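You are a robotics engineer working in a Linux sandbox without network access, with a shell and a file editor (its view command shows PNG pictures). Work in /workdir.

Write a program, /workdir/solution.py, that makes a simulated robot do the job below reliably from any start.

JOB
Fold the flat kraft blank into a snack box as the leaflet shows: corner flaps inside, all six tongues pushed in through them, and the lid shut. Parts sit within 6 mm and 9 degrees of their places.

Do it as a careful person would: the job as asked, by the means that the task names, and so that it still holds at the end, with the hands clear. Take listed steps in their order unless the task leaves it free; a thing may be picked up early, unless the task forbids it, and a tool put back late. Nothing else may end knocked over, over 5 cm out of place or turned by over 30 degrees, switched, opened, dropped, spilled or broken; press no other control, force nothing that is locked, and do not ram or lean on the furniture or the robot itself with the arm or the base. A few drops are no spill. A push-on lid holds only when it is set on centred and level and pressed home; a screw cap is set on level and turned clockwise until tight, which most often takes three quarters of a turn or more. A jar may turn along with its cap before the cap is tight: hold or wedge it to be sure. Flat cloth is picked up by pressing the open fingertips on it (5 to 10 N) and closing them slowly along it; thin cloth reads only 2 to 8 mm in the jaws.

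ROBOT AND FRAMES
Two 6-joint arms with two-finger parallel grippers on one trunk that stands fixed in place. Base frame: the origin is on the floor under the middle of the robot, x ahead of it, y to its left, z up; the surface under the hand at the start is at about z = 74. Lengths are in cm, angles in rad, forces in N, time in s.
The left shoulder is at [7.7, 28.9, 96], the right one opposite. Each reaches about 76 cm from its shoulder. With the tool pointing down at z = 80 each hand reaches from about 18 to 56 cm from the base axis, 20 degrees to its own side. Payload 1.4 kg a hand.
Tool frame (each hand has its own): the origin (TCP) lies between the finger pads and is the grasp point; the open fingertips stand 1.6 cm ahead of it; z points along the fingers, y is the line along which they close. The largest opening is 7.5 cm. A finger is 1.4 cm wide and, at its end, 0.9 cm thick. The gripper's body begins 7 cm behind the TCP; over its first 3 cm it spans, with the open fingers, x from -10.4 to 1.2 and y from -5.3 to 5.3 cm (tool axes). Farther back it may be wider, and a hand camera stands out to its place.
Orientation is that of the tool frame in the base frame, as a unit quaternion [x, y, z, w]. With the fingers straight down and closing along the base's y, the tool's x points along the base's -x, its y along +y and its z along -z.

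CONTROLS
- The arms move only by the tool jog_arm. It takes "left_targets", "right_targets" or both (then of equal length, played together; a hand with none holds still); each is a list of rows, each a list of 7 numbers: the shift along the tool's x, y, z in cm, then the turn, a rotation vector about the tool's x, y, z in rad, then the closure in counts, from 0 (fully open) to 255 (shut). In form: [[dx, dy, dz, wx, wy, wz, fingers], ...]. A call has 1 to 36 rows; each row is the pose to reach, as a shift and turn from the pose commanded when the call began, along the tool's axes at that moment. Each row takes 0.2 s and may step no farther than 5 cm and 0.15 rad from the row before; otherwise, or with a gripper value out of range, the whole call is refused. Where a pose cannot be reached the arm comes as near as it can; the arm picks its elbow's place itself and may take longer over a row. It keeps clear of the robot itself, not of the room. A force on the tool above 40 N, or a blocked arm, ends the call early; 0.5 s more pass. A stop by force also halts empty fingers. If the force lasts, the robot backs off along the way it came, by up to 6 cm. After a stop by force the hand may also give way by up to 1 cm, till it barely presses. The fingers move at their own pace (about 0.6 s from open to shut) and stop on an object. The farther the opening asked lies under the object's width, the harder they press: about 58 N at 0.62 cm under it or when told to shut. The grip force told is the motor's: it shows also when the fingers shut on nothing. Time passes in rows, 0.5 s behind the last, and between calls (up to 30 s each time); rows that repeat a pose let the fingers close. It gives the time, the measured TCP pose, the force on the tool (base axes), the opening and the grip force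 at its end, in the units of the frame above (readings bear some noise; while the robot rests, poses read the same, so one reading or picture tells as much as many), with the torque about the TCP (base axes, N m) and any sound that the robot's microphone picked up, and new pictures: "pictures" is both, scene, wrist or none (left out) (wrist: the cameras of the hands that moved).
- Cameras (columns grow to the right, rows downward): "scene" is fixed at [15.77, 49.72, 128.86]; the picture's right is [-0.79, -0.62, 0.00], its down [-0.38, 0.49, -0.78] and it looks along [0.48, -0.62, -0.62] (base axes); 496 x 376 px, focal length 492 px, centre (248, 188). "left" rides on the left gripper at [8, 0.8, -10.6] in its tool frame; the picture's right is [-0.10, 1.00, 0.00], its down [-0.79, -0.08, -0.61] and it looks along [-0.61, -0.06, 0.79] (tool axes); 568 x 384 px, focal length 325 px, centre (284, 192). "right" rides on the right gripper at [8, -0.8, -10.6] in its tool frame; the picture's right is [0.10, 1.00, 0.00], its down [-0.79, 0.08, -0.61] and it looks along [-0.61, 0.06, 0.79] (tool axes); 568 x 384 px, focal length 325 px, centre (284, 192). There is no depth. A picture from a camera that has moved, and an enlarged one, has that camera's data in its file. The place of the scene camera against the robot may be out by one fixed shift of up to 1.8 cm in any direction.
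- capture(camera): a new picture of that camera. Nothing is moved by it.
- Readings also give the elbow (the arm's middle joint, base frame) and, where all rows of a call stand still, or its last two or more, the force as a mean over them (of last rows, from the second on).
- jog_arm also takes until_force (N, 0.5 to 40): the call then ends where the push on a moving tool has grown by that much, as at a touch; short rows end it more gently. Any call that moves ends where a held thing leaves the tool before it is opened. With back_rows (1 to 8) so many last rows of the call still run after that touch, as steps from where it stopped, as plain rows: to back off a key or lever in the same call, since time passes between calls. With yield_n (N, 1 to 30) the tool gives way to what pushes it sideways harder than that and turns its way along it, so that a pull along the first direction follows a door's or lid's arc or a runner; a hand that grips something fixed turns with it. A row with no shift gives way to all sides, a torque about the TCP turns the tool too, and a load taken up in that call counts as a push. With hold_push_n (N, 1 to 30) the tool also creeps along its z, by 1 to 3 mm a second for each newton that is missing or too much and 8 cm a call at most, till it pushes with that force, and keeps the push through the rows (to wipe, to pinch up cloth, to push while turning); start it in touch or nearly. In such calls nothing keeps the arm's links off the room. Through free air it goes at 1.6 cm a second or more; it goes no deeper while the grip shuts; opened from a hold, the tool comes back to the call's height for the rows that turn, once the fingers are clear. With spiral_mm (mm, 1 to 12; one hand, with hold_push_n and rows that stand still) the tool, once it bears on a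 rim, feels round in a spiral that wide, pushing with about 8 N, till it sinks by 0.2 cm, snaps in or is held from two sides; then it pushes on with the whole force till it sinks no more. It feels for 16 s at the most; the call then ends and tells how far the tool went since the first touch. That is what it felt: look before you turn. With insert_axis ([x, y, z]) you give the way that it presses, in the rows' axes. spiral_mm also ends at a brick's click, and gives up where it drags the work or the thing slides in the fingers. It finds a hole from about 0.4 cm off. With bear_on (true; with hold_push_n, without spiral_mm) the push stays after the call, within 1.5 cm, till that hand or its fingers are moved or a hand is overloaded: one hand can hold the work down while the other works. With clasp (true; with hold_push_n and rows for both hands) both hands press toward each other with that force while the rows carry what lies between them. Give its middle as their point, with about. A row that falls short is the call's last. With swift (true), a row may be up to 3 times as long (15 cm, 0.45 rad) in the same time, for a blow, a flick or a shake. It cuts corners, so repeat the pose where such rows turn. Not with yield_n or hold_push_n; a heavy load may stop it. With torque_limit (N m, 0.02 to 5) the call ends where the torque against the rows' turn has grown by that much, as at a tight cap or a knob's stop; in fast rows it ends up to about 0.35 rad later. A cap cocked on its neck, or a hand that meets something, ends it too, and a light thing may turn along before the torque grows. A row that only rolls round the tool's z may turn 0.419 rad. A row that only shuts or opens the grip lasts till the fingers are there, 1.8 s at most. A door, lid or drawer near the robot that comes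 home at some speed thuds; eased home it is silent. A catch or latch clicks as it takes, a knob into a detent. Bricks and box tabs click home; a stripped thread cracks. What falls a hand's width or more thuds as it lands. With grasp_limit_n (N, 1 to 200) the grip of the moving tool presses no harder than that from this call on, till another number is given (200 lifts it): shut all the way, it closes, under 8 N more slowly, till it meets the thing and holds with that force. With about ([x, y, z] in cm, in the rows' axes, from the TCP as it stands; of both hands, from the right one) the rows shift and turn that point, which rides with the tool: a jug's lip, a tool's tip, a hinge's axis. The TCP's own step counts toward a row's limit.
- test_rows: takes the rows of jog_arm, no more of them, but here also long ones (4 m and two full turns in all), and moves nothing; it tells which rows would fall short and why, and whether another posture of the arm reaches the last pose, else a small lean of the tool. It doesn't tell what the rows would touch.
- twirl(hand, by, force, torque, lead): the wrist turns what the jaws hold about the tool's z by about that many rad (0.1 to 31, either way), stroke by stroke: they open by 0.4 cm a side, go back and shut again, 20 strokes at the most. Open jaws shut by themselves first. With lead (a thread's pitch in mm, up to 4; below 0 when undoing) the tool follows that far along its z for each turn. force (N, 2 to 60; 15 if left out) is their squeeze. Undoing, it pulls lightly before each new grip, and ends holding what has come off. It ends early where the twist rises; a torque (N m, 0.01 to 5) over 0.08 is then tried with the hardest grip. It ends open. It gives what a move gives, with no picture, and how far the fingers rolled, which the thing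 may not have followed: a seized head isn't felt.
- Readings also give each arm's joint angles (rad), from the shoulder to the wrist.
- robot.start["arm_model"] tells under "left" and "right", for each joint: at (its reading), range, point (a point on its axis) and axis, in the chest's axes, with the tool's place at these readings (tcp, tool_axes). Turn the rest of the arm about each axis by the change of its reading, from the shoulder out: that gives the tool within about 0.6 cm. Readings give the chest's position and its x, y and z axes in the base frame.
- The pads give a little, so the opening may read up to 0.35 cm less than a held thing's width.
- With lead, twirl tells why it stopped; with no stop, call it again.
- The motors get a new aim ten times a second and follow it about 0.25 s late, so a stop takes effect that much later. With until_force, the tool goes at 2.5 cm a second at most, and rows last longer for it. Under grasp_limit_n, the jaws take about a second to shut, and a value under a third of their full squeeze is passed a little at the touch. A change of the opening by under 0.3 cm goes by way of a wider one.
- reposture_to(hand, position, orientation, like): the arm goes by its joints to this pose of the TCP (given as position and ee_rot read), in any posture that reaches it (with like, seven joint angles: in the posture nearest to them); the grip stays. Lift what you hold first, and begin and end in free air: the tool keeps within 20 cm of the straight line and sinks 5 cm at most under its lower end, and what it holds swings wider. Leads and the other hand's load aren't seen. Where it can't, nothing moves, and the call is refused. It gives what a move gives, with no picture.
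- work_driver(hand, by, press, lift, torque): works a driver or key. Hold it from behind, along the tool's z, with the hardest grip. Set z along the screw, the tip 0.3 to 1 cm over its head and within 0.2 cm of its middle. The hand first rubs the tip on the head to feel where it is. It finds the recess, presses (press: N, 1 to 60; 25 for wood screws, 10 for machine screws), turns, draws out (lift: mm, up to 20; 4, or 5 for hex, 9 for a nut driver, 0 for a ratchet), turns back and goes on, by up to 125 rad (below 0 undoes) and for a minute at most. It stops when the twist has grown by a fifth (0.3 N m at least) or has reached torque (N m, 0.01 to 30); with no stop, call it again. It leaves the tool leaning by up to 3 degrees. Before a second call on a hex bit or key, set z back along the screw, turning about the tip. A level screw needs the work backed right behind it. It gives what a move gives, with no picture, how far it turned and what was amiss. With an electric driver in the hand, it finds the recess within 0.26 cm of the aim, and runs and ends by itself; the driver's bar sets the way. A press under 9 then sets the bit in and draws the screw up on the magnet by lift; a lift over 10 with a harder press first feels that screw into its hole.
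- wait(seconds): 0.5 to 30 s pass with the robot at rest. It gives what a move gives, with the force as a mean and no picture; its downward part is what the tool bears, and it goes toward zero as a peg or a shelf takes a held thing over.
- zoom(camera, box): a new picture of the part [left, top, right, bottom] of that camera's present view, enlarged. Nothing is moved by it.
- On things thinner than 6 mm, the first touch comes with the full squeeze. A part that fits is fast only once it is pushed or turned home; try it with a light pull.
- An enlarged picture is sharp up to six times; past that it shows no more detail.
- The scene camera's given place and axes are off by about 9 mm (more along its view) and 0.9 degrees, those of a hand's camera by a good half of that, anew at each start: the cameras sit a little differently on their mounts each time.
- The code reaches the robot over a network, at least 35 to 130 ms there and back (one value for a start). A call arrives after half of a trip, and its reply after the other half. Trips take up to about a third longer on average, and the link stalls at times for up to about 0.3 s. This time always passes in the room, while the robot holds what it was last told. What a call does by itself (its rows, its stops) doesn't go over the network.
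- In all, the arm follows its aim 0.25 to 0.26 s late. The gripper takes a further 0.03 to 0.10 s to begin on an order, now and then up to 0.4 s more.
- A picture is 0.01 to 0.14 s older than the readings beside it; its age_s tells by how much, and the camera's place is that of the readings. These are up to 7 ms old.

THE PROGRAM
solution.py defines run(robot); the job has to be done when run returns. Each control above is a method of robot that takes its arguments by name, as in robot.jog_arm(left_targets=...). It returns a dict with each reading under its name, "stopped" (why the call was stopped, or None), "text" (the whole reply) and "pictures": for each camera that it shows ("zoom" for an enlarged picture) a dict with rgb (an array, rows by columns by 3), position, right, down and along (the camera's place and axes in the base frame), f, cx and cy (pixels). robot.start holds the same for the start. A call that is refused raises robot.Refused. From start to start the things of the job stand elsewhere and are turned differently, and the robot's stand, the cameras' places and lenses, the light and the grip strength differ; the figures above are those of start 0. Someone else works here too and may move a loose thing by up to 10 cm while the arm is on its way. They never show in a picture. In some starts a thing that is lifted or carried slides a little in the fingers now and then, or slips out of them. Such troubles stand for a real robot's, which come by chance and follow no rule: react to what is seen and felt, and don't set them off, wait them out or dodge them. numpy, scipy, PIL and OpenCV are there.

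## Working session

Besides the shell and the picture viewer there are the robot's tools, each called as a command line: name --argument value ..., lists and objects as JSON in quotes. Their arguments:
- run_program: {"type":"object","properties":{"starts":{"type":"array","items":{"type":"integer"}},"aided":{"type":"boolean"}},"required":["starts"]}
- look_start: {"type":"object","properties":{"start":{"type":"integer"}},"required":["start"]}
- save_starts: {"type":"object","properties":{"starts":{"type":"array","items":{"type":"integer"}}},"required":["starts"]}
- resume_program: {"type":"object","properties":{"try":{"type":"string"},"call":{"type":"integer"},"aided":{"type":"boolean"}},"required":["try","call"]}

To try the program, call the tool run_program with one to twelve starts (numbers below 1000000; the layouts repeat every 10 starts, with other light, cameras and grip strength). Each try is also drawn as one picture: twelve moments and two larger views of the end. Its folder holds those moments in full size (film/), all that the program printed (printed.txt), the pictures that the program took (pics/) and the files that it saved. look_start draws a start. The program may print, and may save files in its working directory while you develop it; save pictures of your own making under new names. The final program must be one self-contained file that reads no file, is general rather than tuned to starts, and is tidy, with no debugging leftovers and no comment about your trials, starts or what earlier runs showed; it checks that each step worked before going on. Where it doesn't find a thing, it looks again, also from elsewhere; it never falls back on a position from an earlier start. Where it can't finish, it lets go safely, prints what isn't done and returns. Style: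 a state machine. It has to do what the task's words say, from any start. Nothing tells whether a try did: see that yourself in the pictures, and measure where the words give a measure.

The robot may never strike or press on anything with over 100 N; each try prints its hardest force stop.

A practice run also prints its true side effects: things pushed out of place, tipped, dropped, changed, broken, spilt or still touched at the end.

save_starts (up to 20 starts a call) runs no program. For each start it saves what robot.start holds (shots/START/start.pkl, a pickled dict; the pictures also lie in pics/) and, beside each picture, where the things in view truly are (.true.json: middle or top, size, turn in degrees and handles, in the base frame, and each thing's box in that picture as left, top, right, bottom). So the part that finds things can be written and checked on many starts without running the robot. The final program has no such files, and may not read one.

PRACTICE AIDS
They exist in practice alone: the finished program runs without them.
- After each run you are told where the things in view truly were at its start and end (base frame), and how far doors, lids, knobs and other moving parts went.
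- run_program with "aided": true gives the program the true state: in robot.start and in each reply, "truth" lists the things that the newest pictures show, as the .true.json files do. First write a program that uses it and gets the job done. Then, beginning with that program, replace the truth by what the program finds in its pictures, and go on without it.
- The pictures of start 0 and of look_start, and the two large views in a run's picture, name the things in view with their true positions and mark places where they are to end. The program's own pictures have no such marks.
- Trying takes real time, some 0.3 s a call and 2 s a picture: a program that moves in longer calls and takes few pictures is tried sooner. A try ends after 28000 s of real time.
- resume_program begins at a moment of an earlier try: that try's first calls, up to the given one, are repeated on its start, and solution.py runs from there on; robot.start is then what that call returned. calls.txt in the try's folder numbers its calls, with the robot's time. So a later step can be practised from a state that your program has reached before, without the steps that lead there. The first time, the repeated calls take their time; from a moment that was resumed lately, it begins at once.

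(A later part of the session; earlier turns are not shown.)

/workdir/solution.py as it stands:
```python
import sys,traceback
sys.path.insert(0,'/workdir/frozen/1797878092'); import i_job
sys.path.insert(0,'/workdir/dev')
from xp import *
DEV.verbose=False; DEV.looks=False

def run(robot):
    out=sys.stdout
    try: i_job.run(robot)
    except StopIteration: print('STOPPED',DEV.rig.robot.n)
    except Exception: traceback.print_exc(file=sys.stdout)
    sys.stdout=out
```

```bash
cd /workdir; sed -n 291,530p src/h_*.py
```

```text
        believed = view.pose
        view.align(self.card, 40)

        def refine(guess):
            return Fit(guess, [view], STILL, dict.fromkeys(free, 4), (0.5, 0.5, 0.5, 2, 2, 2))

        fit = mend(refine(self.card), refine, free)
        error = fit.views[0].pose @ believed.inv()
        DEV.sighted(self, hand, fit, error, free)  # DEV
        if min(fit.share(), fit.share(free or NAMES)) < 0.7 or np.linalg.norm(error @ hand.pose.p - hand.pose.p) > 1.2:
            raise Trouble("the card is not where it was")
        return fit.card.moved(error.inv() @ fit.card.pose)

    def plan_lift(self, hand, cards, name, alongs=(0,), leans=(30, 45)):
        lifts = [(Lift(hand, cards, name, along, dip, (-5, lean, lean, 0)), -0.01 * lean - 0.005 * dip)
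                 for along in alongs for dip in (50, 60, 70, 80) for lean in leans]
        return self.pick(hand, [(lift, lift.stations, cost) for lift, cost in lifts], self.alone(hand))

    def catch(self, hand, lift, force):
        """Bring the fingers against the panel's edge and begin to lift it. Gives how far off they met it."""
        rig = self.rig
        for down in (3, 4, 5, 4, 5) if lift.on_table else (0,):
            self.go(hand, lift.above.pose())
            rig.move(hand, lift.beside.pose(), step=0.6)
            rig.press(hand, -down * Z)
            rig.move(hand, lift.met.pose(), step=0.4)
            rig.press(hand, -down * Z - (force + 0.35 * down) * lift.out)
            offset = hand.pose.p - hand.target.p
            DEV.note("edge", down, offset @ lift.out, offset[2])  # DEV
            if not lift.on_table:
                return np.zeros(3)
            if offset @ lift.out > -1:
                offset = np.clip(offset @ lift.out, -0.5, 0.3) * lift.out + np.clip(offset[2], -0.5, 0.5) * Z
                hand.push = 0.6 * Z - force * lift.out
                rig.move(hand, lift.begun.pose().shifted(offset), step=0.3)
                DEV.note("begun", (hand.pose.p - hand.target.p) @ lift.out, (hand.pose.p - hand.target.p)[2])  # DEV
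                if (hand.pose.p - hand.target.p) @ lift.out > -1:
                    return offset
            rig.press(hand, 0 * Z)
            rig.move(hand, hand.target.shifted(2.5 * Z))
        raise Trouble("the fingers do not catch the card's edge")

    def lift(self, hand, lift, force=3.0):
        """Make a lifting stroke, up to where the fingertips come to bear on the panel's face."""
        offset = self.catch(hand, lift, force)
        hand.push = -0.8 * force * lift.out
        self.rig.move(hand, *[touch.pose().shifted(offset) for touch in lift.rise], lift.over[0].pose(), step=0.4)
        DEV.note("risen", (hand.pose.p - hand.target.p) @ lift.out, (hand.pose.p - hand.target.p)[2])  # DEV
        hand.push = 0 * Z

    def fold(self, name, last, pin_at, flatten=None, beside=()):
        """Lay a side panel or a flap over to the last angle, so that it springs back to stand about upright."""
        hand = self.hand_at(name)
        other, before = self.rig.other(hand), self.card
        flat = before.folded(**{flatten: 0}) if flatten else before
        cards = [flat.folded(**{name: angle}) for angle in np.linspace(flat.angles[name], last, 17)]
        lift = self.plan_lift(hand, cards, name)
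        self.pin(other, [flat, cards[-1]], PARTS[name][0], pin_at,
                 [(touch.pose(), touch.gap) for touch in lift.stations + list(beside)])
        self.lift(hand, lift)
        self.follow(hand, lift.over[1:], step=0.8, rest=1)
        self.rig.settle(hand)
        DEV.truth("over", name); DEV.shot(self)  # DEV
        self.rig.call("wait", seconds=4)
        rest = 0.83 * last - 38
        self.follow(hand, [touch for touch in lift.over[::-1] if touch.card.angles[name] > rest - 15])
        self.card = before.folded(**{name: rest})
        if flatten:
            self.card = self.card.folded(**{flatten: min(before.angles[flatten], 9)})
        self.withdraw(hand)

    def crease(self, tongue, rule):
        """Bend an upright side wall's tongue in too far with the jaws, and smooth it back to its proper angle."""
        rig, hand, wall, before = self.rig, self.hand_at(tongue), PARTS[tongue][0], self.card
        entry = np.clip(before.angles[wall] - 34, 28, 42)
        self.go(hand, tongue_clamp(hand, before, tongue, entry, gap=ONE_FINGER, back=2.5).pose(), ONE_FINGER)
        rig.settle(hand)
        seen = self.sight(hand, [wall])
        pushed, upright = seen.folded(**{wall: 93}), seen.folded(**{wall: 79})
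        self.follow(hand, [tongue_clamp(hand, seen, tongue, entry)], step=0.4, rest=1)
        rig.settle(hand)
        rig.grip(hand, SHUT, grasp_limit_n=4)
        self.follow(hand, [tongue_clamp(hand, pushed, tongue, 57)], step=0.3, rest=8)
        DEV.truth("swept", wall, tongue, hand=hand)  # DEV
        self.follow(hand, [tongue_clamp(hand, upright, tongue, 42)], step=0.3)
        rig.move(hand, tongue_rule(hand, upright, tongue, 42, -0.3).pose(), step=0.5, gap=3.0, rest=2)
        self.follow(hand, [tongue_rule(hand, upright, tongue, rule, reach) for reach in (-0.3, 1.7)], step=0.4, rest=5)
        DEV.truth("ruled", wall, tongue, hand=hand)  # DEV
        rig.grip(hand, 5.0)
        self.withdraw(hand, 4.5)
        self.card = before.folded(**{tongue: 65, wall: 76})

    def poke(self, tongue, force=3.5):
        """Push a skirt's tongue in through the flap behind it, while the other hand holds the lip."""
        rig, hand, skirt, before = self.rig, self.hand_at(tongue), PARTS[tongue][0], self.card
        holder, inward = rig.other(hand), -hand.model.side * Y
        self.go(hand, tongue_poke(hand, before.folded(**{skirt: 90}), tongue, 0, back=2.5).pose(), OPEN)
        rig.settle(hand)
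        seen = self.sight(hand, [skirt])
        upright = seen.folded(**{skirt: 90})
        first = tongue_poke(hand, seen, tongue, 0).point - tongue_poke(hand, upright, tongue, 0).point
        rig.move(hand, tongue_poke(hand, upright, tongue, 0).pose().shifted(first - 0.3 * inward), step=0.4, rest=1)
        rig.settle(hand)
        rig.press(holder, -12 * Z)
        for angle in (0, 20, 40, 55, 69):
            touch = tongue_poke(hand, upright, tongue, angle)
            share = min(1, 0.4 + angle / 30)
            hand.push = force * share * (max(0.5, np.cos(np.radians(angle))) * inward + np.sin(np.radians(angle)) * Z)
            holder.push = -12 * Z - 0.7 * (hand.push @ inward) * inward
            rig.play({hand: hand.line([touch.pose()], 0.1), holder: [(holder.goal, SHUT)]}, 2)
            DEV.note("poke", angle, hand.pose.p - hand.target.p, holder.pose.p - holder.target.p)  # DEV
        DEV.truth("poked", "lip", skirt, tongue, "lidflap" + skirt[-1], hand=hand); DEV.shot(self)  # DEV
        rig.call("wait", seconds=2)
        hand.push, holder.push = 0 * Z, -5 * Z
        rig.play({hand: hand.line([tongue_poke(hand, upright, tongue, 45).pose()], 0.1), holder: [(holder.goal, SHUT)]}, 3)
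        self.withdraw(hand)
        self.card = before.folded(**{tongue: 38})

    def gauge(self, tongue):
        """Measure a tongue from across the card, after a survey: a wall's from where the hand is, a skirt's from above."""
        hand, panel = self.rig.other(self.hand_at(tongue)), PARTS[tongue][0]
        point, options = self.card.at(tongue, TONGUES[tongue].mean(0)), {}
        if panel.startswith("skirt"):
            self.park(hand)
            hand = self.hand_at(tongue)
            self.look_from(hand, point + (-3, -6 * hand.model.side, 22), point)
            options = dict(free=(panel, "lidflap" + panel[-1], "lip"), most=75)
        view = self.rig.close_up(hand, point, 2.5)
        if DEV.fake: return  # DEV
        DEV.store(self, view, "zoom_" + tongue)  # DEV
        self.card = self.seen = self.card.folded(**{tongue: gauge_tongue(self.card, tongue, view, **options) - 1.5})
        DEV.gauged(self, tongue)  # DEV

    def pinch_stroke(self, hand, cards, name, along=0.0, depth=1.0, gap=ONE_FINGER, beside=None, slants=range(-45, 46, 15)):
        stations = [carry(card, name, on_panel(name, along, depth), gap=gap) for card in cards]
        return stations, self.choose(hand, stations, pinch_axes(name, slants), beside=beside)

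    def pinch(self, hand, stations, axes, force=8):
        """Take a panel's outer edge between the jaws and carry it through these stations."""
        self.go(hand, stations[0].pose(axes).backed(3.2), stations[0].gap)
        self.follow(hand, stations[:1], axes, 0.6)
        self.rig.grip(hand, SHUT, grasp_limit_n=force)
        self.follow(hand, stations[1:] or stations, axes, 0.8, 1)

    def let_go(self, hand):
        self.rig.grip(hand, ONE_FINGER)
        self.withdraw(hand)

    def lean_out(self, name, rest):
        """Bend an upright panel back, so that it stays at a smaller angle."""
        hand, before = self.hand_at(name), self.card
        cards = [before.folded(**{name: angle}) for angle in np.linspace(before.angles[name], rest - 13, 5)]
        self.pinch(hand, *self.pinch_stroke(hand, cards, name))
        DEV.truth("leant", name)  # DEV
        self.rig.call("wait", seconds=2)
        self.let_go(hand)
        self.card = before.folded(**{name: rest})

    def squeeze(self, force):
        """Let the hands push toward each other."""
        for hand in self.rig.hands:
            hand.push = -force * hand.model.side * Y
        self.rig.play({hand: [(hand.goal, hand.gap)] for hand in self.rig.hands}, 4)

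    def clasp(self, poses, force=3.0):
        """Take the box between both hands, by its side walls, and carry it through these poses."""
        rig, shut, ways = self.rig, self.card.folded(wallL=90, wallR=90), {}
        for side in SIDES:
            hand, wall = self.hand_at(side), "wall" + side
            stations = [bearing(shut.moved(pose), wall, on_panel(wall, 1.3, 1.3), ride=pose.R @ poses[0].R.T)
                        for pose in poses]
            axes = self.choose(hand, stations[::4], *from_the_side(hand), self.alone(hand))
            ways[hand] = [touch.pose(axes) for touch in stations]
        for hand in rig.hands:
            self.park(hand)
        for hand in rig.hands:
            self.go(hand, ways[hand][0].shifted(3 * hand.model.side * Y))
        rig.play({hand: hand.line(ways[hand][:1], 0.3) for hand in rig.hands})
        DEV.truth("clasp", "floor", "front", "wallL", "wallR", "frontflapL", "frontflapR", "backflapL", "backflapR")  # DEV
        self.squeeze(force)
        DEV.truth("squeezed", "floor", "front", "wallL", "wallR", "frontflapL", "frontflapR", "backflapL", "backflapR"); DEV.shot(self)  # DEV
        rig.play({hand: [(hand.joints_for(pose), SHUT) for pose in ways[hand]] for hand in rig.hands}, 1)
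        self.card = shut.moved(poses[-1])
        self.squeeze(0)
        rig.play({hand: hand.line([hand.target.shifted(3 * hand.model.side * Y)], 0.4) for hand in rig.hands})

    def plan_drag(self, goal):
        """The grip that slides the open card farthest toward a pose. A panel that lies low is first lifted from below."""
        rig, card, plans = self.rig, self.card, []
        for hand, name, along in ((rig.right, "wallL", 0), (rig.left, "wallR", 0), (rig.right, "front", -4),
                                  (rig.right, "front", 0), (rig.right, "front", 4)):
            room, point = self.room(hand, self.alone(hand)), on_panel(name, along, 1.0)
            low = card.angles[name] < 35
            raised = card.folded(**{name: 50}) if low else card
            if low and card.at(name, on_panel(name, along, 0))[2] < TABLE + 1:
                continue
            stations = [carry(raised.moved(pose), name, point, gap=ONE_FINGER) for pose in glide(card.pose, goal, 19)]
            choices = pinch_axes(name, (-30, -15, 0, 15, 30))
            costs = np.maximum.accumulate([stroke_cost(room, [touch], choices)[0] for touch in stations[::2]])
            for k, axes in enumerate(choices):
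                count, lying = np.sum(costs[:, k] < 1), stations[0].ride @ axes
                if count > 1:
                    under = slip_under(card, name, along, lower_finger(lying)) if low else []
                    cost = costs[count - 1, k] - count + 0.3 * abs(k // 2 - 2)
                    cost += stroke_cost(room, under, lying[None])[0][0] if low else 0
                    plans.append((cost, hand, name, point, axes, under, stations[:2 * count - 1]))
        if not any(np.isfinite(plan[0]) for plan in plans):
            raise Trouble("no hand can take hold of the card")
        DEV.note("drag", *[f"{p[1].name} {p[2]} {len(p[6])} {p[0]:.1f}" for p in sorted(plans, key=lambda plan: plan[0])[:1]])  # DEV
        return min(plans, key=lambda plan: plan[0])[1:]

    def drag(self, goal):
        """Take the open card by a panel and slide it toward a pose, as far as one grip goes."""
        rig, card = self.rig, self.card
        hand, name, point, axes, under, stations = self.plan_drag(goal)
        other, lying = rig.other(hand), stations[0].ride @ axes
        if under:
            self.pin(other, [card], "floor", (-0.2 * point[0], 3),
                     [(under[1].pose(lying), ONE_FINGER), (stations[0].pose(axes), ONE_FINGER)], 8)
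            self.go(hand, under[0].pose(lying), ONE_FINGER)
            self.follow(hand, under[1:2], lying, rest=1)
            rig.settle(hand)
            self.follow(hand, under[2:] + [bearing(card.folded(**{name: angle}), name, point, gap=ONE_FINGER,
                                                   finger=lower_finger(lying)) for angle in (22, 30, 38)], lying, 0.6)
            self.follow(hand, stations[:1], axes, 0.6, 1)
            rig.grip(hand, SHUT, grasp_limit_n=25)
            self.unpin(other)
            self.park(other)
        else:
            self.park(other)
            self.pinch(hand, stations[:1], axes, 25)
        self.follow(hand, stations[1:], axes, 1.5, 1)
        DEV.shot(self)  # DEV
        self.let_go(hand)
        self.card = card.folded(**{name: 25 if under else card.angles[name]}).moved(self.card.pose)
        return name
```

```bash
cd /workdir; cat src/i_*.py
```

```text
from h_work import *  # DEV

# ---------------------------------------------------------------- the job


CORNER_FLAPS = ("frontflapL", "frontflapR", "backflapL", "backflapR")
MOST_TRIES, MOST_TROUBLES = 7, 12


class Job(Work):
    """The state machine. Each state works at one part and ends with a look; the card as then seen tells the next."""

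    def __init__(self, rig):
        super().__init__(rig, Card(Pose((50, -3, TABLE + 0.03)), AS_CUT), np.zeros((0, 3)))
        self.table, self.found, self.unsure = None, False, False
        self.tries, self.troubles, self.laid = Counter(), 0, {}

    def run(self):
        """Gives what is not done, or None."""
        while True:
            state, part = self.next_state()
            if state is None:
                return None
            step = " ".join(filter(None, (state.__name__.replace("_", " "), part)))
            if self.tried(state, part) >= MOST_TRIES or self.troubles >= MOST_TROUBLES:
                return step
            DEV.state(self, state, part)  # DEV
            self.tries[state.__name__, part] += 1
            try:
                state(part)
            except Trouble as trouble:
                DEV.trouble(self, trouble)  # DEV
                print(f"{step}: {trouble}")
                self.troubles, self.unsure = self.troubles + 1, True
                self.release()

    def tried(self, state, part=None):
        return self.tries[state.__name__, part]

    def release(self):
        """Stop pushing, let go, and draw both hands back from the card."""
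        for hand in self.rig.hands:
            with suppress(Trouble):
                self.rig.press(hand, 0 * Z)
        for hand in self.rig.hands:
            if np.linalg.norm(card_skin(self.card, hand.pose.p) - hand.pose.p, axis=1).min() < 2.5:
                with suppress(Trouble):
                    self.rig.grip(hand, max(hand.gap, 1.5))
                    self.withdraw(hand)
            with suppress(Trouble):
                self.rig.move(hand, hand.target.shifted(2 * Z))

    def finish(self):
        for hand in self.rig.hands:
            with suppress(Trouble):
                self.park(hand)

    # Which state comes next.

    def next_state(self):
        if self.table is None:
            return (self.calibrate if self.found else self.find), None
        if self.unsure:
            return self.look_again, None
        if self.card.upright():
            return self.next_while_upright()
        if min(self.card.angles["floor"], self.card.angles["front"]) < 75:
            return self.next_while_open()
        return self.next_while_on_back()

    def outside(self, state, part, low, high, angle=None):
        """Whether a part's angle calls for a state. The bounds widen a little with each further try."""
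        slack = 0.8 * max(self.tried(state, part) - 1, 0)
        return not low - slack <= (self.card.angles[part] if angle is None else angle) <= high + slack

    def astray(self, goal, shift, degrees):
        apart, angle = self.card.pose.gap(goal)
        return apart > shift or angle > np.radians(degrees)

    def loose_tongues(self, side):
        return [name for name in ("fronttongue" + side, "backtongue" + side)
                if self.outside(self.prepare_wall, "wall" + side, 59, 71, self.card.angles[name])]

    def next_while_open(self):
        angles = self.card.angles
        begun = any(angles[flap] > 30 for flap in CORNER_FLAPS)
        if angles["floor"] < 10 and self.astray(self.folding_place(), *((2.5, 9) if begun else (1.2, 4))):
            return self.place, None
        for flap in CORNER_FLAPS:
            if self.outside(self.set_corner_flap, flap, 77, 95):
                return self.set_corner_flap, flap
        for side in "RL":
            if self.outside(self.prepare_wall, "wall" + side, 50, 67) or self.loose_tongues(side):
                return self.prepare_wall, "wall" + side
        return self.roll_up, None

    def next_while_on_back(self):
        angles = self.card.angles
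        for wall in ("wallL", "wallR"):
            if angles[wall] < (70 if self.tried(self.slide_out) else 79):
                return self.shut_wall, wall
        if angles["lidtongueL"] < 20 and angles["lidtongueR"] < 20:
            if not self.tried(self.slide_out) or self.astray(self.lid_place(), 2.5, 9):
                return self.slide_out, None
            for skirt in ("skirtR", "skirtL"):
                if self.outside(self.set_skirt, skirt, 83, 90.5):
                    return self.set_skirt, skirt
            for side in "RL":
                if self.outside(self.set_lid_flap, "lidflap" + side, max(88, angles["skirt" + side] + 2), 98):
                    return self.set_lid_flap, "lidflap" + side
        for tongue in ("lidtongueR", "lidtongueL"):
            if self.outside(self.push_lid_tongue, tongue, 32, 75):
                return self.push_lid_tongue, tongue
        return self.stand_up, None

    def next_while_upright(self):
        if self.card.angles["lid"] < 84:
            return self.shut_lid, None
        if not self.tried(self.press_lip):
            return self.press_lip, None
        return None, None

    def folding_place(self):
        """Where the box is folded: lid toward the robot, back wall on the table, room on both sides."""
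        x = max(48.5, self.table.edge + 11.1)
        return Pose((x, max(self.lid_place().p[1], np.interp(x, (49, 52.5), (-3, 8))), TABLE + 0.03), turn(Z, 90))

    def lid_place(self):
        """Where the lid is folded: all of it on the table."""
        y = np.clip(self.table.low[:, 1].max(initial=-99) + 22.3, -3, 9)
        return Pose((max(39, self.table.edge + 3.1) + PARTS["lip"][1][1], y, TABLE + 0.03), turn(Z, 90))

    # The states.

    def find(self, _):
        """Find the blank: with the fixed camera, then with the arms out of its way, then with each hand's."""
        rig, attempt = self.rig, (self.tried(self.find) - 1) % 4
        for hand in rig.hands if attempt else ():
            self.stand_aside(hand)
        if attempt > 1:
            self.go(rig.hands[attempt - 2], self.overlook(rig.hands[attempt - 2]))
        fit = find_card(self.card, rig.view(rig.hands[attempt - 2]) if attempt > 1 else rig.scene(), 180 if attempt else 60)
        DEV.note("found", fit.support(), fit.card.pose.p)  # DEV
        if fit.share() < 0.72 or fit.support()[0] < 200:
            raise Trouble("the blank is not to be seen")
        self.card, self.found = fit.card, True
        self.things = leaning_board(self.card.pose.p[0] + 13)

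    def calibrate(self, _):
        """Look at the blank from many sides to learn where the hands truly are, and map the table."""
        rig, self.found = self.rig, False
        calibration = Calibration(rig.hands, self.card)
        for hand in rig.hands:
            self.stand_aside(hand)
        for hand in rig.hands:
            for pose in self.vantages(hand, 10):
                with suppress(Trouble):
                    self.go(hand, pose)
                    calibration.add_sight(hand, rig.view(hand))
            self.stand_aside(hand)
            if calibration.count(hand) < 8:
                raise Trouble(f"the {hand.name} camera does not see the blank stay in its place")
        self.card = self.seen = calibration.card
        self.go(rig.left, self.overlook(rig.left))
        self.sight(rig.left)
        self.table = Table(self.card, calibration.views())
        self.things, self.unsure = self.table.things, False

    def look_again(self, _):
        """Find out how the card lies after a trouble. If the hands' cameras failed to, the fixed one looks first."""
        if self.tried(self.look_again) > 1:
            for hand in self.rig.hands:
                self.stand_aside(hand)
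            scene = self.rig.scene()
            self.card = max((find_card(card, scene, 180) for card in (self.card, self.seen)), key=Fit.merit).card
        self.survey("back", PANELS)
        self.unsure, self.tries["look_again", None] = False, 0

    def place(self, _):
        self.survey("back", [self.drag(self.folding_place())])

    def set_corner_flap(self, flap):
        _, point, way, _ = PARTS[flap]
        self.set_upright(flap, 86, 152, (-2 * way[0], point[1]), "floor")

    def prepare_wall(self, wall):
        """Raise a side wall, bend its tongues in, and leave it leaning outward for the flaps to pass."""
        side, hand = wall[-1], self.hand_at(wall)
        tongues, other, pin_at = self.loose_tongues(side), self.rig.other(hand), (-2.5 * SIDES[side], 0)
        clamps = [tongue_clamp(hand, self.card.folded(**{wall: angle}), end + side, bend)
                  for end in ("fronttongue", "backtongue") for angle, bend in ((93, 57), (80, 26))]
        if self.card.angles[wall] < 50:
            self.fold(wall, 138, pin_at, beside=clamps)
        else:
            self.pin(other, [self.card], "floor", pin_at, [(touch.pose(), ONE_FINGER) for touch in clamps])
        for tongue in tongues:
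            miss = np.clip(65 - self.card.angles[tongue], -6, 6) if self.card.angles[tongue] > 45 else 0
            self.laid[tongue] = np.clip(self.laid.get(tongue, 35) + 0.7 * miss, 28, 44)
            self.crease(tongue, self.laid[tongue])
        self.lean_out(wall, 60)
        self.unpin(other)
        self.survey(wall, [wall])
        for tongue in tongues:
            self.gauge(tongue)

    def roll_up(self, _):
        """Lift the front wall and roll it over, so that the floor rises too and the box lies on its back wall."""
        rig, card = self.rig, self.card
        cards = ([card.folded(front=front) for front in np.linspace(card.angles["front"], 90, 8)]
                 + [card.folded(front=90, floor=floor) for floor in np.linspace(card.angles["floor"], 90, 7)[1:]])
        roller, side = (rig.left, "L") if card.pose.p[1] > -1 else (rig.right, "R")
        holder, sign = rig.other(roller), roller.model.side
        lifts = [(Lift(roller, cards, "front", along, dip, (-lean, -lean / 2, 0, 0), 88, 2.5), 0.05 * lean)
                 for along, dip, lean in product((0, 2 * sign), (60, 70), (12, 16, 20, 24))]
        lift = self.pick(roller, [(lift, lift.stations, cost) for lift, cost in lifts], self.alone(roller))
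        point, back = (sign, np.clip(card.pose.p[0] - self.table.edge - 0.5, 9.5, 11.3)), card.pose.R[:, 1]
        leaving = [Touch(cards[-1], card.at("back", point) + share * (6 * back + 5 * Z), Z,
                         ride=turn(card.pose.R[:, 0], 22 * share)) for share in (0.3, 0.6, 1)]
        axes = self.pin(holder, [card, cards[-1]], "back", point, [(touch.pose(), SHUT) for touch in lift.stations],
                        choices=grid(holder, range(-50, 16, 10), (35, 40, 45, 50), range(60, 121, 10)), leaving=leaving)
        self.lift(roller, lift, 2)
        for touch in lift.over:
            roller.push = -2.5 * touch.normal
            self.follow(roller, [touch], step=0.7)
        rig.press(roller, -4 * Z)
        rig.press(holder, 0 * Z)
        self.follow(holder, leaving, axes)
        self.park(holder)
        DEV.truth("unpinned", "floor", "front", "wallL", "wallR")  # DEV
        self.push_wall(side)

    def wall_stroke(self, side, beside=None):
        wall, hand = "wall" + side, self.hand_at(side)
        stations = [bearing(self.card.folded(**{wall: angle}), wall, on_panel(wall, 0, 1.3))
                    for angle in np.linspace(self.card.angles[wall], 83, 3)]
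        return stations, self.choose(hand, stations, *from_the_side(hand), beside)

    def push_wall(self, side):
        """While the other hand bears on the front wall, shut a side wall so that its tongues enter the flaps."""
        rig, hand = self.rig, self.hand_at(side)
        stations, axes = self.wall_stroke(side)
        self.go(hand, stations[0].pose(axes).shifted(2 * stations[0].normal))
        self.follow(hand, stations, axes, 0.4, 1)
        rig.press(hand, -1.5 * stations[-1].normal)
        DEV.truth("door", "floor", "front", "wall" + side, "frontflap" + side, "backflap" + side)  # DEV
        rig.press(hand, 0 * Z)
        self.withdraw(hand)
        self.unpin(rig.other(hand))
        self.survey("front", ["floor", "front", "wall" + side])

    def shut_wall(self, wall):
        side, hand = wall[-1], self.hand_at(wall)
        stations, axes = self.wall_stroke(side, self.alone(hand))
        self.pin(self.rig.other(hand), [self.card], "front", on_panel("front", 0, 3.5),
                 [(touch.pose(axes), SHUT) for touch in stations], 5)
        self.push_wall(side)

    def slide_out(self, _):
        """Squeeze both side walls home, and slide the box away until the whole lid lies on the table."""
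        self.clasp(glide(self.card.pose, self.lid_place(), 17, 1))
        self.survey("lid", ["wallL", "wallR"])

    def set_skirt(self, skirt):
        self.set_upright(skirt, 87, 148, (-2.5 * SIDES[skirt[-1]], 19), "lid")

    def set_lid_flap(self, flap):
        self.set_upright(flap, 94, 165, (-2 * SIDES[flap[-1]], 25.3), "lid")

    def set_upright(self, name, rest, last, pin_at, focus):
        """Lay a panel over to the last angle, or farther than before, or bend it back, so that it stays."""
        hand, angle, parent = self.hand_at(name), self.card.angles[name], PARTS[name][0]
        other = self.rig.other(hand)
        if angle < rest:
            self.laid[name] = min(self.laid.get(name, last) + (angle > 60) * (rest - angle) / 0.8, 174)
            self.fold(name, self.laid[name], pin_at, parent)
        else:
            before, self.card = self.card, self.card.folded(**{parent: 0})
            stations, axes = self.pinch_stroke(hand, [self.card.folded(**{name: a}) for a in (angle, rest - 13)], name,
                                               beside=self.alone(hand))
            self.pin(other, [self.card], parent, pin_at, [(touch.pose(axes), touch.gap) for touch in stations])
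            self.lean_out(name, rest)
            self.card = before.folded(**{name: rest})
        self.unpin(other)
        self.survey(focus, [name, "lip" if focus == "lid" else "front"])

    def hold_lip(self, side):
        """Take the lip with the hand of the other side and hold it upright, its flaps inside the skirts.

        A lip that lies on the table is first brought within reach by tipping the box at a skirt."""
        rig, card, hand, skirt = self.rig, self.card, self.hand_at(side), "skirt" + side
        holder, tilt = rig.other(hand), 12 * (card.angles["lip"] < 30)
        tipped = [card.moved(hinge(card.creases["floor"][0], card.pose.R[:, 0], angle) @ card.pose)
                  for angle in np.linspace(tilt, 0, 6)]
        cards = [state.folded(lip=angle)
                 for state, angle in zip(tipped, np.linspace(min(card.angles["lip"] + 32, 90.5), 90.5, 6))]
        beside = [(tongue_poke(hand, cards[-1], "lidtongue" + side, 69).pose(), OPEN)]
        self.park(holder)
        if tilt:
            self.pinch(hand, *self.pinch_stroke(hand, tipped[::-1], skirt, -2, 1.2, 2, slants=(-45, 45)), 15)
            beside.append((hand.target, 2))
        else:
            self.park(hand)
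        stations, axes = self.pinch_stroke(holder, cards, "lip", -4 * SIDES[side], 1.3, 3.5, beside)
        self.pinch(holder, stations[:1], axes, 25)
        DEV.truth("taken", "lip", "lidflapL", "lidflapR", "skirtL", "skirtR"); DEV.shot(self)  # DEV
        if tilt:
            self.let_go(hand)
        self.follow(holder, stations[1:], axes, 0.5, 1)
        rig.press(holder, -2 * Z)

    def push_lid_tongue(self, tongue):
        holder = self.rig.other(self.hand_at(tongue))
        self.hold_lip(tongue[-1])
        self.poke(tongue)
        self.rig.press(holder, 0 * Z)
        self.let_go(holder)
        self.survey("lid", ["lip"])
        if self.card.angles["lip"] < 75:
            self.card = self.seen = self.card.folded(lidtongueL=0, lidtongueR=0)
        else:
            self.gauge(tongue)

    def stand_up(self, _):
        """Take a skirt and tip the box on its lower edge from its back onto its floor, swinging it to suit the wrist."""
        card, hand, swing = self.card, self.rig.left, 62
        edge = card.creases["floor"][0]
        end = self.lid_place() @ (1, 17.3, 0) - 5.7 * turn(Z, swing)[:, 0]
        cards = [card.moved(hinge(edge, Z, swing * t).shifted(t * (end - edge))
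                            @ hinge(edge, card.pose.R[:, 0], card.angles["floor"] * t) @ card.pose)
                 for t in np.linspace(0, 1, 13)]
        cards.append(cards[-1].moved(cards[-1].pose.shifted(cards[-1].pose.R[:, 2])))
        self.park(self.rig.right)
        self.pinch(hand, *self.pinch_stroke(hand, cards, "skirtR", -1, 1.4, 2, slants=range(30, 56, 5)), 20)
        DEV.truth("stood", "lid", "lip", "skirtL", "skirtR"); DEV.shot(self, (-20, -50, 15))  # DEV
        self.rig.grip(hand, 2)
        self.rig.move(hand, hand.target.shifted(5 * self.card.pose.R[:, 2] + 1.5 * Z), step=0.7)
        self.survey("floor", ["lid"])

    def shut_lid(self, _):
        """Straddle the ridge between lid and lip, and bear it down along its arc, which also holds the box in place."""
        rig, card = self.rig, self.card
        hand, across = rig.left, card.pose.R[:, 0]
        cards = [card.folded(lid=angle) for angle in np.linspace(card.angles["lid"], 90, 10)]
        stations = [Touch(state, state.creases["lip"][0], gap=2, lead=(0, 0, -0.9), without=("lid", "lip"),
                          ride=turn(across, np.interp(state.angles["lid"], (0, 90), (-25, 10)))) for state in cards]
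        axes = self.choose(hand, stations, np.array([turn(card.pose.R[:, 2], lean) @ aim(-Z, x=way * across)
                                                     for lean in range(-40, 41, 5) for way in (1, -1)]), beside=self.alone(hand))
        self.park(rig.other(hand))
        self.go(hand, stations[0].pose(axes).backed(3), 2)
        self.follow(hand, stations[:1], axes, 0.5)
        DEV.truth("on", "lid", "lip"); DEV.shot(self, (-20, -50, 15))  # DEV
        self.follow(hand, stations[1:], axes, 0.6)
        rig.press(hand, -7 * Z)
        DEV.truth("pressed", "lid", "lip", "skirtL", "skirtR", "lidtongueL", "lidtongueR")  # DEV
        rig.press(hand, 0 * Z)
        self.withdraw(hand)
        self.survey("lid", ["lid"])

    def press_lip(self, _):
        """Press the lip against the front wall, so that the lid's tongues come free of the side walls."""
        rig, card, hand = self.rig, self.card, self.rig.left
        stations = [bearing(card.folded(lip=angle), "lip", on_panel("lip", -2, 0.7)) for angle in (84, 90)]
        normal = stations[0].normal
        axes = self.choose(hand, stations, grid(hand, range(-135, -44, 15), range(15, 61, 10), range(-120, 121, 30)),
                           lambda R: R[:, :, 2] @ normal, self.alone(hand))
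        self.pin(rig.right, [card], "lid", (-2, 18), [(touch.pose(axes), SHUT) for touch in stations])
        self.go(hand, stations[0].pose(axes).shifted(2 * normal))
        self.follow(hand, stations[:1], axes, 0.4, 1)
        for force in (2, 4.5, 1, 4.5, 0):
            rig.press(hand, -force * normal)
            rig.call("wait", seconds=1)
        self.withdraw(hand)
        self.unpin(rig.right)
        self.survey("lid", ["lid"])


def run(robot):
    job = Job(Rig(robot))
    job = DEV.begin(job)  # DEV
    undone = job.run()
    job.finish()
    print(f"Not done: {undone}, and the steps after it." if undone else "The box is folded and shut.")
    DEV.end(job)  # DEV
```

```bash
cd /workdir; cat dev/re_state.py; cat /tmp/lead.txt; cat dev/lg.sh; cat dev/go.py; for s in 10 12 14; do dev/lg.sh runs/071_start$s | cut -c1-260; done
```

```text
"""Dry-run one state from a snapshot.  usage: re_state.py RUN N [statements]"""
import sys,os; sys.path.insert(0,'/workdir/dev'); os.makedirs('/tmp/dry',exist_ok=True); os.chdir('/tmp/dry')
from xp import *
w=pickle.load(open('/workdir/runs/%s/snap_%s.pkl'%tuple(sys.argv[1:3]),'rb')); robot=FakeRobot(); robot.bind(w.rig); w.rig.robot=robot; DEV.rig=w.rig; DEV.fake=True; DEV.shot=lambda *a:None
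rig=w.rig; play=rig.play; plays=[]
def logged(tracks,*a,**k):
    plays.append({h.name:(h.goal,[q for q,_ in t]) for h,t in tracks.items()}); return play(tracks,*a,**k)
rig.play=logged
state,part=w.next_state()
exec('\n'.join(sys.argv[3:]) or 'state(part)')
if DEV.shots: sheet(DEV.shots,3)
pr=rig.press
def press(h,f):
    q=h.goal; lead=h.levers(q)@np.array(f,float)/STIFFNESS; a,b=h.model.forward(q)[0].backed(TIP),h.model.forward(q+lead)[0].backed(TIP)
    if np.linalg.norm(f)>7: print('  press',h.name,np.round(f,1),aer(h.model.side,h.target.R),'shift %.2f angle %.3f'%a.gap(b),lead)
    return pr(h,f)
rig.press=press; DEV.verbose=False; DEV.note=lambda *a:None
state(part)
#!/bin/bash
grep -v "^   \(calib\|poke\|gauge\)\|stops so far: [0-9]*'\]$\|^  NOTE.*stopped in row\|^[a-z ]*[A-Za-z]*: " /workdir/runs/$1/log.txt | sed -e 's/ cpu=[0-9]*//' -e 's/^ *//' -e 's/  */ /g' -e 's/; the commanded pose is now the measured one//' -e 's/a move ended early: //' -e 's/STATE //'| cut -c1-${W:-220} | awk '/^[0-9]+ [a-z_]+ /{printf "\n"} {printf "%s; ",$0} END{printf "\n"}'
"""Freeze src and write a dev solution.py.  usage: go.py [python statements run before the job]"""
import sys,shutil,os,time
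d='/workdir/frozen/%d'%time.time(); shutil.copytree('/workdir/src',d,ignore=shutil.ignore_patterns('__pycache__'))
open('/workdir/solution.py','w').write(f'''import sys,traceback
sys.path.insert(0,{d!r}); import i_job
sys.path.insert(0,'/workdir/dev')
from xp import *
DEV.verbose=False; DEV.looks=False
{chr(10).join(sys.argv[1:])}
def run(robot):
    out=sys.stdout
    try: i_job.run(robot)
    except StopIteration: print('STOPPED',DEV.rig.robot.n)
    except Exception: traceback.print_exc(file=sys.stdout)
    sys.stdout=out
''')


grep: /workdir/runs/runs/071_start10/log.txt: No such file or directory
grep: /workdir/runs/runs/071_start12/log.txt: No such file or directory
grep: /workdir/runs/runs/071_start14/log.txt: No such file or directory
```

```bash
cd /workdir; for s in 10 12 14; do dev/lg.sh 071_start$s | cut -c1-420; done; cat dev/xp.py | head -80; cat dev/devkit.py
```

```text
0 find t=0; found [759 780] [51.2 -5.01 74.03]; 
1 calibrate t=7; sight (706, 715) [ 0.08 0.1 -0.01]; TABLE edge 31.0 end 25.5 foot 67.4 slope -0.15 low 437 ymax -22.0; 
79 place t=192; drag right wallL 19 -10.2; SEEN 104 t=268 (1834, 1860) [48.6 0.7] 90.0; 
104 set_corner_flap frontflapL t=268; edge 3 0.02 -0.07; begun 0.02 0.27; risen -0.29 0.68; SEEN 131 t=352 (1417, 1441) [48.5 0.7] 90.0 front=5; 
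131 set_corner_flap frontflapR t=352; TROUBLE 135 stopped in row 9 (right hand): the arm was blocked (hand on something outside) < set_corner_flap set_upright fold pin press play; 
141 look_again t=375; SEEN 149 t=393 (1792, 1827) [47. -0.1] 88.1 front=5? lid=-2; 
149 set_corner_flap frontflapR t=393; TROUBLE 153 stopped in row 9 (right hand): the arm was blocked (hand on something outside) < set_corner_flap set_upright fold pin press play; 
159 look_again t=418; SEEN 168 t=436 (1828, 1864) [46.2 -0.4] 86.5 front=5?; 
168 set_corner_flap frontflapR t=436; TROUBLE 172 stopped in row 9 (right hand): the arm was blocked (hand on something outside) < set_corner_flap set_upright fold pin press play; 
178 look_again t=459; SEEN 187 t=478 (1828, 1856) [45.3 -0.7] 84.6 front=5?; 
187 place t=478; drag right wallL 19 -10.5; SEEN 212 t=542 (1845, 1878) [49. 0.3] 88.0 lid=0; 
212 set_corner_flap frontflapR t=542; TROUBLE 216 stopped in row 9 (right hand): the arm was blocked (hand on something outside) < set_corner_flap set_upright fold pin press play; 
222 look_again t=560; SEEN 230 t=575 (1849, 1872) [48.7 0.3] 86.9 front=4?; 
230 set_corner_flap frontflapR t=575; TROUBLE 234 stopped in row 9 (right hand): the arm was blocked (hand on something outside) < set_corner_flap set_upright fold pin press play; 
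240 look_again t=592; SEEN 249 t=606 (1839, 1871) [48. 0.1] 85.5 front=4?; 
249 set_corner_flap frontflapR t=606; TROUBLE 253 stopped in row 9 (right hand): the arm was blocked (hand on something outside) < set_corner_flap set_upright fold pin press play; 
259 look_again t=625; SEEN 268 t=640 (1844, 1873) [47. -0.4] 83.7 front=4?; 
268 set_corner_flap frontflapR t=640; TROUBLE 272 stopped in row 9 (right hand): the arm was blocked (hand on something outside) < set_corner_flap set_upright fold pin press play; 
278 look_again t=660; SEEN 286 t=675 (1835, 1864) [46.2 -0.7] 82.4 front=4?; 
286 place t=675; drag right wallL 19 -10.5; SEEN 311 t=726 (1791, 1827) [49.1 0.3] 88.3; Not done: set corner flap frontflapR, and the steps after it.; END 313 t=730; FINAL BAD floor,front,lid,lip,wallL,backflapL,skirtL,lidflapL,fronttongueL,backtongueL,lidtongueL,wallR,frontflapR,backflapR,skirtR,lidflapR,fronttongueR,backtongueR,lidtongueR floor=-0? front=5? lid=0 lip=12? wallL=25 f; 

0 find t=0; found [1083 1120] [55.2 0.53 74.03]; 
1 calibrate t=6; sight (664, 671) [ 0.04 0.07 -0. ]; TABLE edge 41.5 end 31.0 foot 81.5 slope 0.00 low 559 ymax -17.0; 
77 place t=211; drag right wallL 19 -10.5; SEEN 101 t=293 (1398, 1756) [52.6 8.3] 89.7 lid=1(-10) lip=84(12) skirtL=5(12) skirtR=16(12); 
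101 set_corner_flap frontflapL t=293; pick R (6, 50, 8) 4.0/1.4; edge 3 0.42 0.04; begun -0.24 -0.06; risen -1.25 0.25; SEEN 129 t=383 (1241, 1359) [52.6 8.3] 90.0 front=5 lid=0(-10) frontflapL=4 skirtL=6(12) skirtR=17(12); 
129 set_corner_flap frontflapL t=383; pick R (6, 50, 8) 4.0/1.4; edge 3 0.03 -0.03; begun 0.1 -0.21; risen -0.4 1.33; SEEN 156 t=466 (1239, 1372) [52.6 8.3] 90.1 lid=1(-10) skirtL=6(12) skirtR=20(12); 
156 set_corner_flap frontflapR t=466; TROUBLE 160 stopped in row 9 (right hand): the arm was blocked (hand on something outside) < set_corner_flap set_upright fold pin press play; 
166 look_again t=492; SEEN 176 t=514 (1177, 1334) [51.3 7.8] 86.5 front=5? lid=85(-10) lip=97(12) backflapL=56(0) skirtL=2(12) skirtR=19(12) lidflapR=4(1); 
176 set_corner_flap frontflapR t=514; TROUBLE 180 stopped in row 9 (right hand): the arm was blocked (hand on something outside) < set_corner_flap set_upright fold pin press play; 
186 look_again t=537; SEEN 194 t=553 (1225, 1386) [50.5 7.4] 82.7 front=5? lid=88(-10) lip=-3(12) backflapL=55(0) skirtL=2(12) lidflapL=2? skirtR=119(12) lidflapR=106(1); 
194 set_corner_flap frontflapR t=553; TROUBLE 198 stopped in row 9 (right hand): the arm was blocked (hand on something outside) < set_corner_flap set_upright fold pin press play; 
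204 look_again t=572; SEEN 212 t=588 (1225, 1346) [49.5 7. ] 78.9 front=5? lid=99(-10) lip=0(12) backflapL=61(0) skirtL=1(12) skirtR=121(12) lidflapR=106(0); 
212 place t=588; drag right wallL 19 -10.4; SEEN 238 t=658 (1077, 1298) [53. 8.3] 88.6 lid=99(-10) lip=-4(12) backflapL=1 skirtL=3(12) skirtR=123(12) lidflapR=128(0); 
238 set_corner_flap frontflapR t=658; pick L (7, 60, 10) 4.1/1.5; TROUBLE 242 stopped in row 9 (right hand): the arm was blocked (hand on something outside) < set_corner_flap set_upright fold pin press play; 
248 look_again t=684; SEEN 256 t=699 (1310, 1503) [52.1 7.9] 86.5 front=5? lid=81(-10) lip=-0(12) backflapL=56(0) skirtL=2(12) skirtR=124(12) lidflapR=50(0); 
256 set_corner_flap frontflapR t=699; TROUBLE 260 stopped in row 9 (right hand): the arm was blocked (hand on something outside) < set_corner_flap set_upright fold pin press play; 
266 look_again t=715; SEEN 274 t=729 (1118, 1259) [51.2 7.5] 83.4 front=5 lid=103(-10) lip=132(12) backflapL=53(0) skirtL=130(12) skirtR=134(12) lidflapR=48(0); 
274 set_corner_flap frontflapR t=729; TROUBLE 278 stopped in row 9 (right hand): the arm was blocked (hand on something outside) < set_corner_flap set_upright fold pin press play; 
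284 look_again t=746; SEEN 292 t=761 (1218, 1326) [50.8 7.4] 81.7 front=5? lid=89(-10) lip=132(12) backflapL=53(0) skirtL=1(12) lidflapL=136(-0) skirtR=134(12) lidflapR=47(0); 
292 set_corner_flap frontflapR t=761; TROUBLE 296 stopped in row 9 (right hand): the arm was blocked (hand on something outside) < set_corner_flap set_upright fold pin press play; 
302 look_again t=777; SEEN 310 t=789 (1165, 1335) [50. 7.1] 78.5 front=5? lid=94(-10) lip=131(12) backflapL=52(0) skirtL=2(12) lidflapL=133? skirtR=135(12) lidflapR=48(0); 
310 place t=789; drag right wallL 19 -10.3; SEEN 336 t=838 (1106, 1260) [53.1 8.5] 89.1 lid=88(-10) lip=131(12) backflapL=51(0) skirtL=3(12) lidflapL=131(-0) skirtR=137(12) lidflapR=47(0); Not done: set corner flap frontflapR, and the steps after it.; END 338 t=842; FINAL BAD floor,front,lid,lip,wallL,backflapL,skirtL,lidflapL,fronttongueL,backtongueL,lidtongueL,wallR,frontflapR,backflapR,skirtR,lidflapR,fronttongueR

0 find t=0; found [838 962] [52.03 -6.15 74.03]; 
1 calibrate t=10; sight (649, 664) [ 0.04 0.04 -0.05]; TABLE edge 41.0 end 25.0 foot 81.5 slope 0.00 low 514 ymax -23.0; 
76 place t=206; drag right wallL 19 -10.4; SEEN 101 t=288 (1617, 1698) [52.1 7.3] 90.2 lid=-11 lip=60(12); 
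101 set_corner_flap frontflapL t=288; pick R (6, 50, 8) 4.0/1.4; edge 3 -0.07 -0.01; begun 0.12 -0.47; risen -1.15 0.72; SEEN 127 t=376 (1375, 1390) [52.3 7.2] 90.1 front=5 frontflapL=6; 
127 set_corner_flap frontflapL t=376; pick R (6, 50, 8) 4.0/1.4; edge 3 -0.06 -0.17; begun 0.12 -0.37; risen -1.9 1.78; SEEN 153 t=458 (1380, 1402) [52.3 7.2] 90.5; 
153 set_corner_flap frontflapR t=458; edge 3 -0.14 -0.13; begun 0.06 -0.26; risen 0.98 0.49; SEEN 179 t=540 (1331, 1369) [52.4 7.2] 90.4; 
179 set_corner_flap backflapL t=540; edge 3 -0.02 -0.11; begun 0.0 -0.1; risen 1.14 -0.01; SEEN 207 t=609 (1312, 1364) [52.4 7.3] 90.3 backflapL=86; 
207 set_corner_flap backflapR t=609; edge 3 0.62 -0.06; begun -0.23 -0.08; risen 1.1 0.05; SEEN 235 t=668 (1275, 1339) [52.5 7.4] 90.3; 
235 prepare_wall wallR t=668; edge 0 -0.02 0.11; risen -1.0 0.84; sight (174, 180) [-0.07 0.05 0.02] 79.5; sight (229, 256) [-0.21 0.01 0.09] 72.9; SEEN 302 t=825 (1147, 1251) [52.5 7.4] 89.8 wallR=62 fronttongueR=65(53); GAUGE fronttongueR 53.5 53.3; GAUGE backtongueR 62.5 62.8; 
306 prepare_wall wallR t=828; sight (184, 193) [-0.32 0.12 0.03] 62.4; SEEN 341 t=903 (1134, 1225) [52.6 7.2] 88.6 lidflapL=-3(-0) wallR=63 fronttongueR=65(53); GAUGE fronttongueR 54.5 53.2; 
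343 prepare_wall wallR t=905; sight (176, 190) [-0.25 0.09 0.03] 62.9; SEEN 381 t=957 (1116, 1211) [53. 6.6] 88.0 lip=61? lidflapL=121(-0) fronttongueR=65(19); GAUGE fronttongueR -1.5 19.0; 
383 prepare_wall wallR t=958; sight (181, 200) [-0.02 0.16 -0.04] 60.8; SEEN 420 t=1000 (1105, 1199) [53.1 6.4] 87.2 lidflapL=121(-0) fronttongueR=65(28); GAUGE fronttongueR 28.5 27.6; 
422 prepare_wall wallR t=1002; sight (181, 196) [-0.19 0.06 0.13] 61.6; SEEN 455 t=1046 (1089, 1183) [52.1 6.9] 92.6 lip=63? lidflapL=120(-0) fronttongueR=65(19); GAUGE fronttongueR -1.5 18.9; 
457 prepare_wall wallR t=1048; sight (181, 197) [-0.28 0.1 -0.02] 61.2; SEEN 495 t=1092 (1176, 1268) [52.5 6.3] 92.0 lip=131? lidflapL=121(-0) fronttongueR=65(19); GAUGE fronttongueR 121.5 18.8; 
497 prepare_wall wallR t=1094; sight (170, 189) [-0.16 0.15 -0.06] 59.4; SEEN 535 t=1140 (1142, 1232) [52.7 5.7] 91.5 lidflapL=121(-0) lidflapR=0? fronttongueR=65(19); GAUGE fronttongueR 20.5 18.7; Not done: prepare wall wallR, and the steps after it.; END 539 t=1144; FINAL BAD floor,front,lid,lip,wallL,skirtL,lidflapL,fronttongueL,backtongueL,lidtongueL,wallR,skirtR,lidflapR,fronttongueR,lidtongueR floor=-0 front=6?
"""Experiment helpers."""
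from viz import *
from i_job import *
from devhook import DEV
def collar(x,y):
    a=np.linspace(0,6.28,60); return np.array([(x+7.7*np.cos(t),y+7.7*np.sin(t),z) for t in a for z in (75.5,77.4)])
class FakeRobot:
    """Follows commands exactly; for dry runs."""
    Refused=RuntimeError
    def __init__(s): s.start={}; s.hands=None; s.fake=True
    def bind(s,rig):
        s.rig=rig; s.P={h.name:h.sent for h in rig.hands}; s.g={h.name:h.gap for h in rig.hands}; s.frames=[]; s.rows=0
    def reply(s):
        r=dict(stopped=None,text='',pictures={})
        for h in s.rig.hands:
            n=h.name; q=h.goal; P=h.model.forward(q)[0].backed(TIP)
            r.update({n+'_position':P.p,n+'_ee_rot':Rotation.from_matrix(P.R).as_quat(),n+'_joint angles':np.insert(q,2,0),n+'_opening':h.gap,n+'_force':np.zeros(3)})
        return r
    def jog_arm(s,**k):
        s.rows+=len(k.get('left_targets') or k.get('right_targets')); return s.reply()
    def wait(s,**k): return s.reply()
    def capture(s,camera,**k):
        p=dict(rgb=np.zeros((4,4,3),'u1'),f=300,cx=2,cy=2)
        return dict(stopped=None,text='',pictures={camera:p,'zoom':p})
    zoom=capture
def start(run,n,robot):
    o=load(run,n,robot); DEV.rig=o['rig']
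    if isinstance(robot,FakeRobot): robot.bind(o['rig']); DEV.fake=True
    return o
def aer(s,R):
    h=type('H',(),dict(model=type('M',(),dict(side=1))))
    R=R if s>0 else MIRROR@R@MIRROR; z=R[:,2]; az=np.degrees(np.arctan2(z[1],z[0])); el=np.degrees(np.arcsin(-z[2])); r=held(h,az,el,0).T@R
    return tuple(int(round(v)) for v in (az,el,np.degrees(np.arctan2(r[1,0],r[0,0]))))
def suf(h): return 'R' if h.model.side>0 else 'L'
def keep(w): snap(dict(rig=w.rig,card=(w.card.pose,w.card.angles),things=w.things),w.rig)
def resume(run,n,robot,cls=Job):
    o=start(run,n,robot); return cls(o['rig'],Card(*o['card']),o['things'])
def tv(rig,*names,cams=('left','right','scene')):
    r=rig.robot
    if isinstance(r.r,FakeRobot): return [0]*len(names)
    n=r.n+1
    for c in cams:
        rig.picture(c); t=DEV.true(n)
        if all(k in t for k in names): break
    return [t.get(k,'?') for k in names]
def boxat(rig):
    b=rig.robot.box
    return '' if b is None else f"box={b[0]['centre']} {b[0]['yaw']} t{b[0]['tilt']}"
def drive(w,stop=None,limit=12,troubles=2):
    import traceback
    for _ in range(limit):
        state,arg=w.next_state()
        if state is None or state.__name__==stop: break
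        print('STATE',state.__name__,arg)
        try: state(arg)
        except Trouble as e:
            print('TROUBLE',str(e)[:300]); traceback.print_exc(limit=-2,file=sys.stdout); troubles-=1
            if troubles<0 or DEV.fake: break
            for h in w.rig.hands:
                w.rig.press(h,0*Z); w.rig.grip(h,max(h.gap,ONE_FINGER)); w.withdraw(h)
            w.survey('floor',PANELS)
        keep(w)
"""Development helpers: logging proxy, snapshots for resume_program, overlays."""
import sys,os,pickle,glob,time
sys.path.insert(0,'/workdir/src')
import numpy as np, cv2
np.set_printoptions(precision=2,suppress=True,linewidth=220)
TN={'kraft snack box front wall':'front','kraft snack box back wall':'back','kraft snack box lid':'lid','kraft snack box lid lip':'lip'}
for s,n in (('left','L'),('right','R')):
    for a,b in (('wall','wall'),('front corner flap','frontflap'),('back corner flap','backflap'),('lid skirt','skirt'),('lid corner flap','lidflap'),('front tongue','fronttongue'),('back tongue','backtongue'),('lid tongue','lidtongue')):
        TN[f'kraft snack box {s} {a}']=b+n
class Proxy:
    def __init__(s,robot,n=0):
        s.r=robot; s.start=robot.start; s.Refused=robot.Refused; s.n=n; s.truth={}; s.box=None; s.note(robot.start)
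    def note(s,r):
        for t in r.get('truth',[]) or []:
            if t['name'] in TN: s.truth[TN[t['name']]]=(t['now'],s.n)
            elif t['name']=='kraft snack box': s.box=(t,s.n)
    def __getattr__(s,k):
        def f(**kw):
            r=getattr(s.r,k)(**kw); s.n+=1; s.note(r)
            if k not in('capture','zoom','test_rows'):
                ex=[l for l in r['text'].split('\n') if l and not l.startswith(('left_','right_','time_s','chest','left joints','right joints'))]
                if r['stopped'] or ex: print('  NOTE',s.n,r['stopped'],ex)
            return r
        return f
    def __getstate__(s): return {'n':s.n}
    def __setstate__(s,d): s.__dict__.update(d)
    def fresh(s,since):
        return {k:v for k,(v,n) in s.truth.items() if n>=since}
def snap(obj,rig,name=''):
    pickle.dump(obj,open(f'snap_{rig.robot.n}.pkl','wb')); print(f'SNAP {os.path.basename(os.getcwd())} call {rig.robot.n} {name}')
def load(run,n,robot):
    obj=pickle.load(open(f'/workdir/runs/{run}/snap_{n}.pkl','rb'))
    rig=obj['rig'] if isinstance(obj,dict) else obj.rig
    for h in rig.hands:
        if not hasattr(h,'lens'):
            p=pickle.load(open(f"/workdir/shots/{run.split('start')[1]}/start.pkl",'rb'))['pictures'][h.name]; h.lens=np.array([p['f'],p['cx'],p['cy']],float)
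        if not hasattr(h,'push'): h.push=h.pushing=np.zeros(3)
    rig.robot=Proxy(robot,n); return obj
def draw(view,card,scale=1.0):
    from c_card import EDGE_KIND
    im=cv2.resize(view.rgb,None,fx=scale,fy=scale,interpolation=cv2.INTER_CUBIC)
    idx,_,px,_,seen=view.lines(card)
    for i,u,ok in zip(idx,px,view.inside(px,seen,0)):
        u=(u+.5)*scale-.5
        if ok: cv2.circle(im,(int(u[0]*16),int(u[1]*16)),12,[(255,0,0),(0,0,255),(0,160,0)][EDGE_KIND[i]],-1,cv2.LINE_AA,4)
    return im
def save(name,im): cv2.imwrite(name,im[...,::-1])
def tr(rig,*names,cams=('scene',)):
    n=rig.robot.n+1
    for c in cams: rig.picture(c)
    t=rig.robot.fresh(n)
    b=rig.robot.box
    return ' '.join(f'{k}={t.get(k,"?")}' for k in names)+(f" box={b[0]['centre']} {b[0]['yaw']} t{b[0]['tilt']}" if b and b[1]>=n else '')
```

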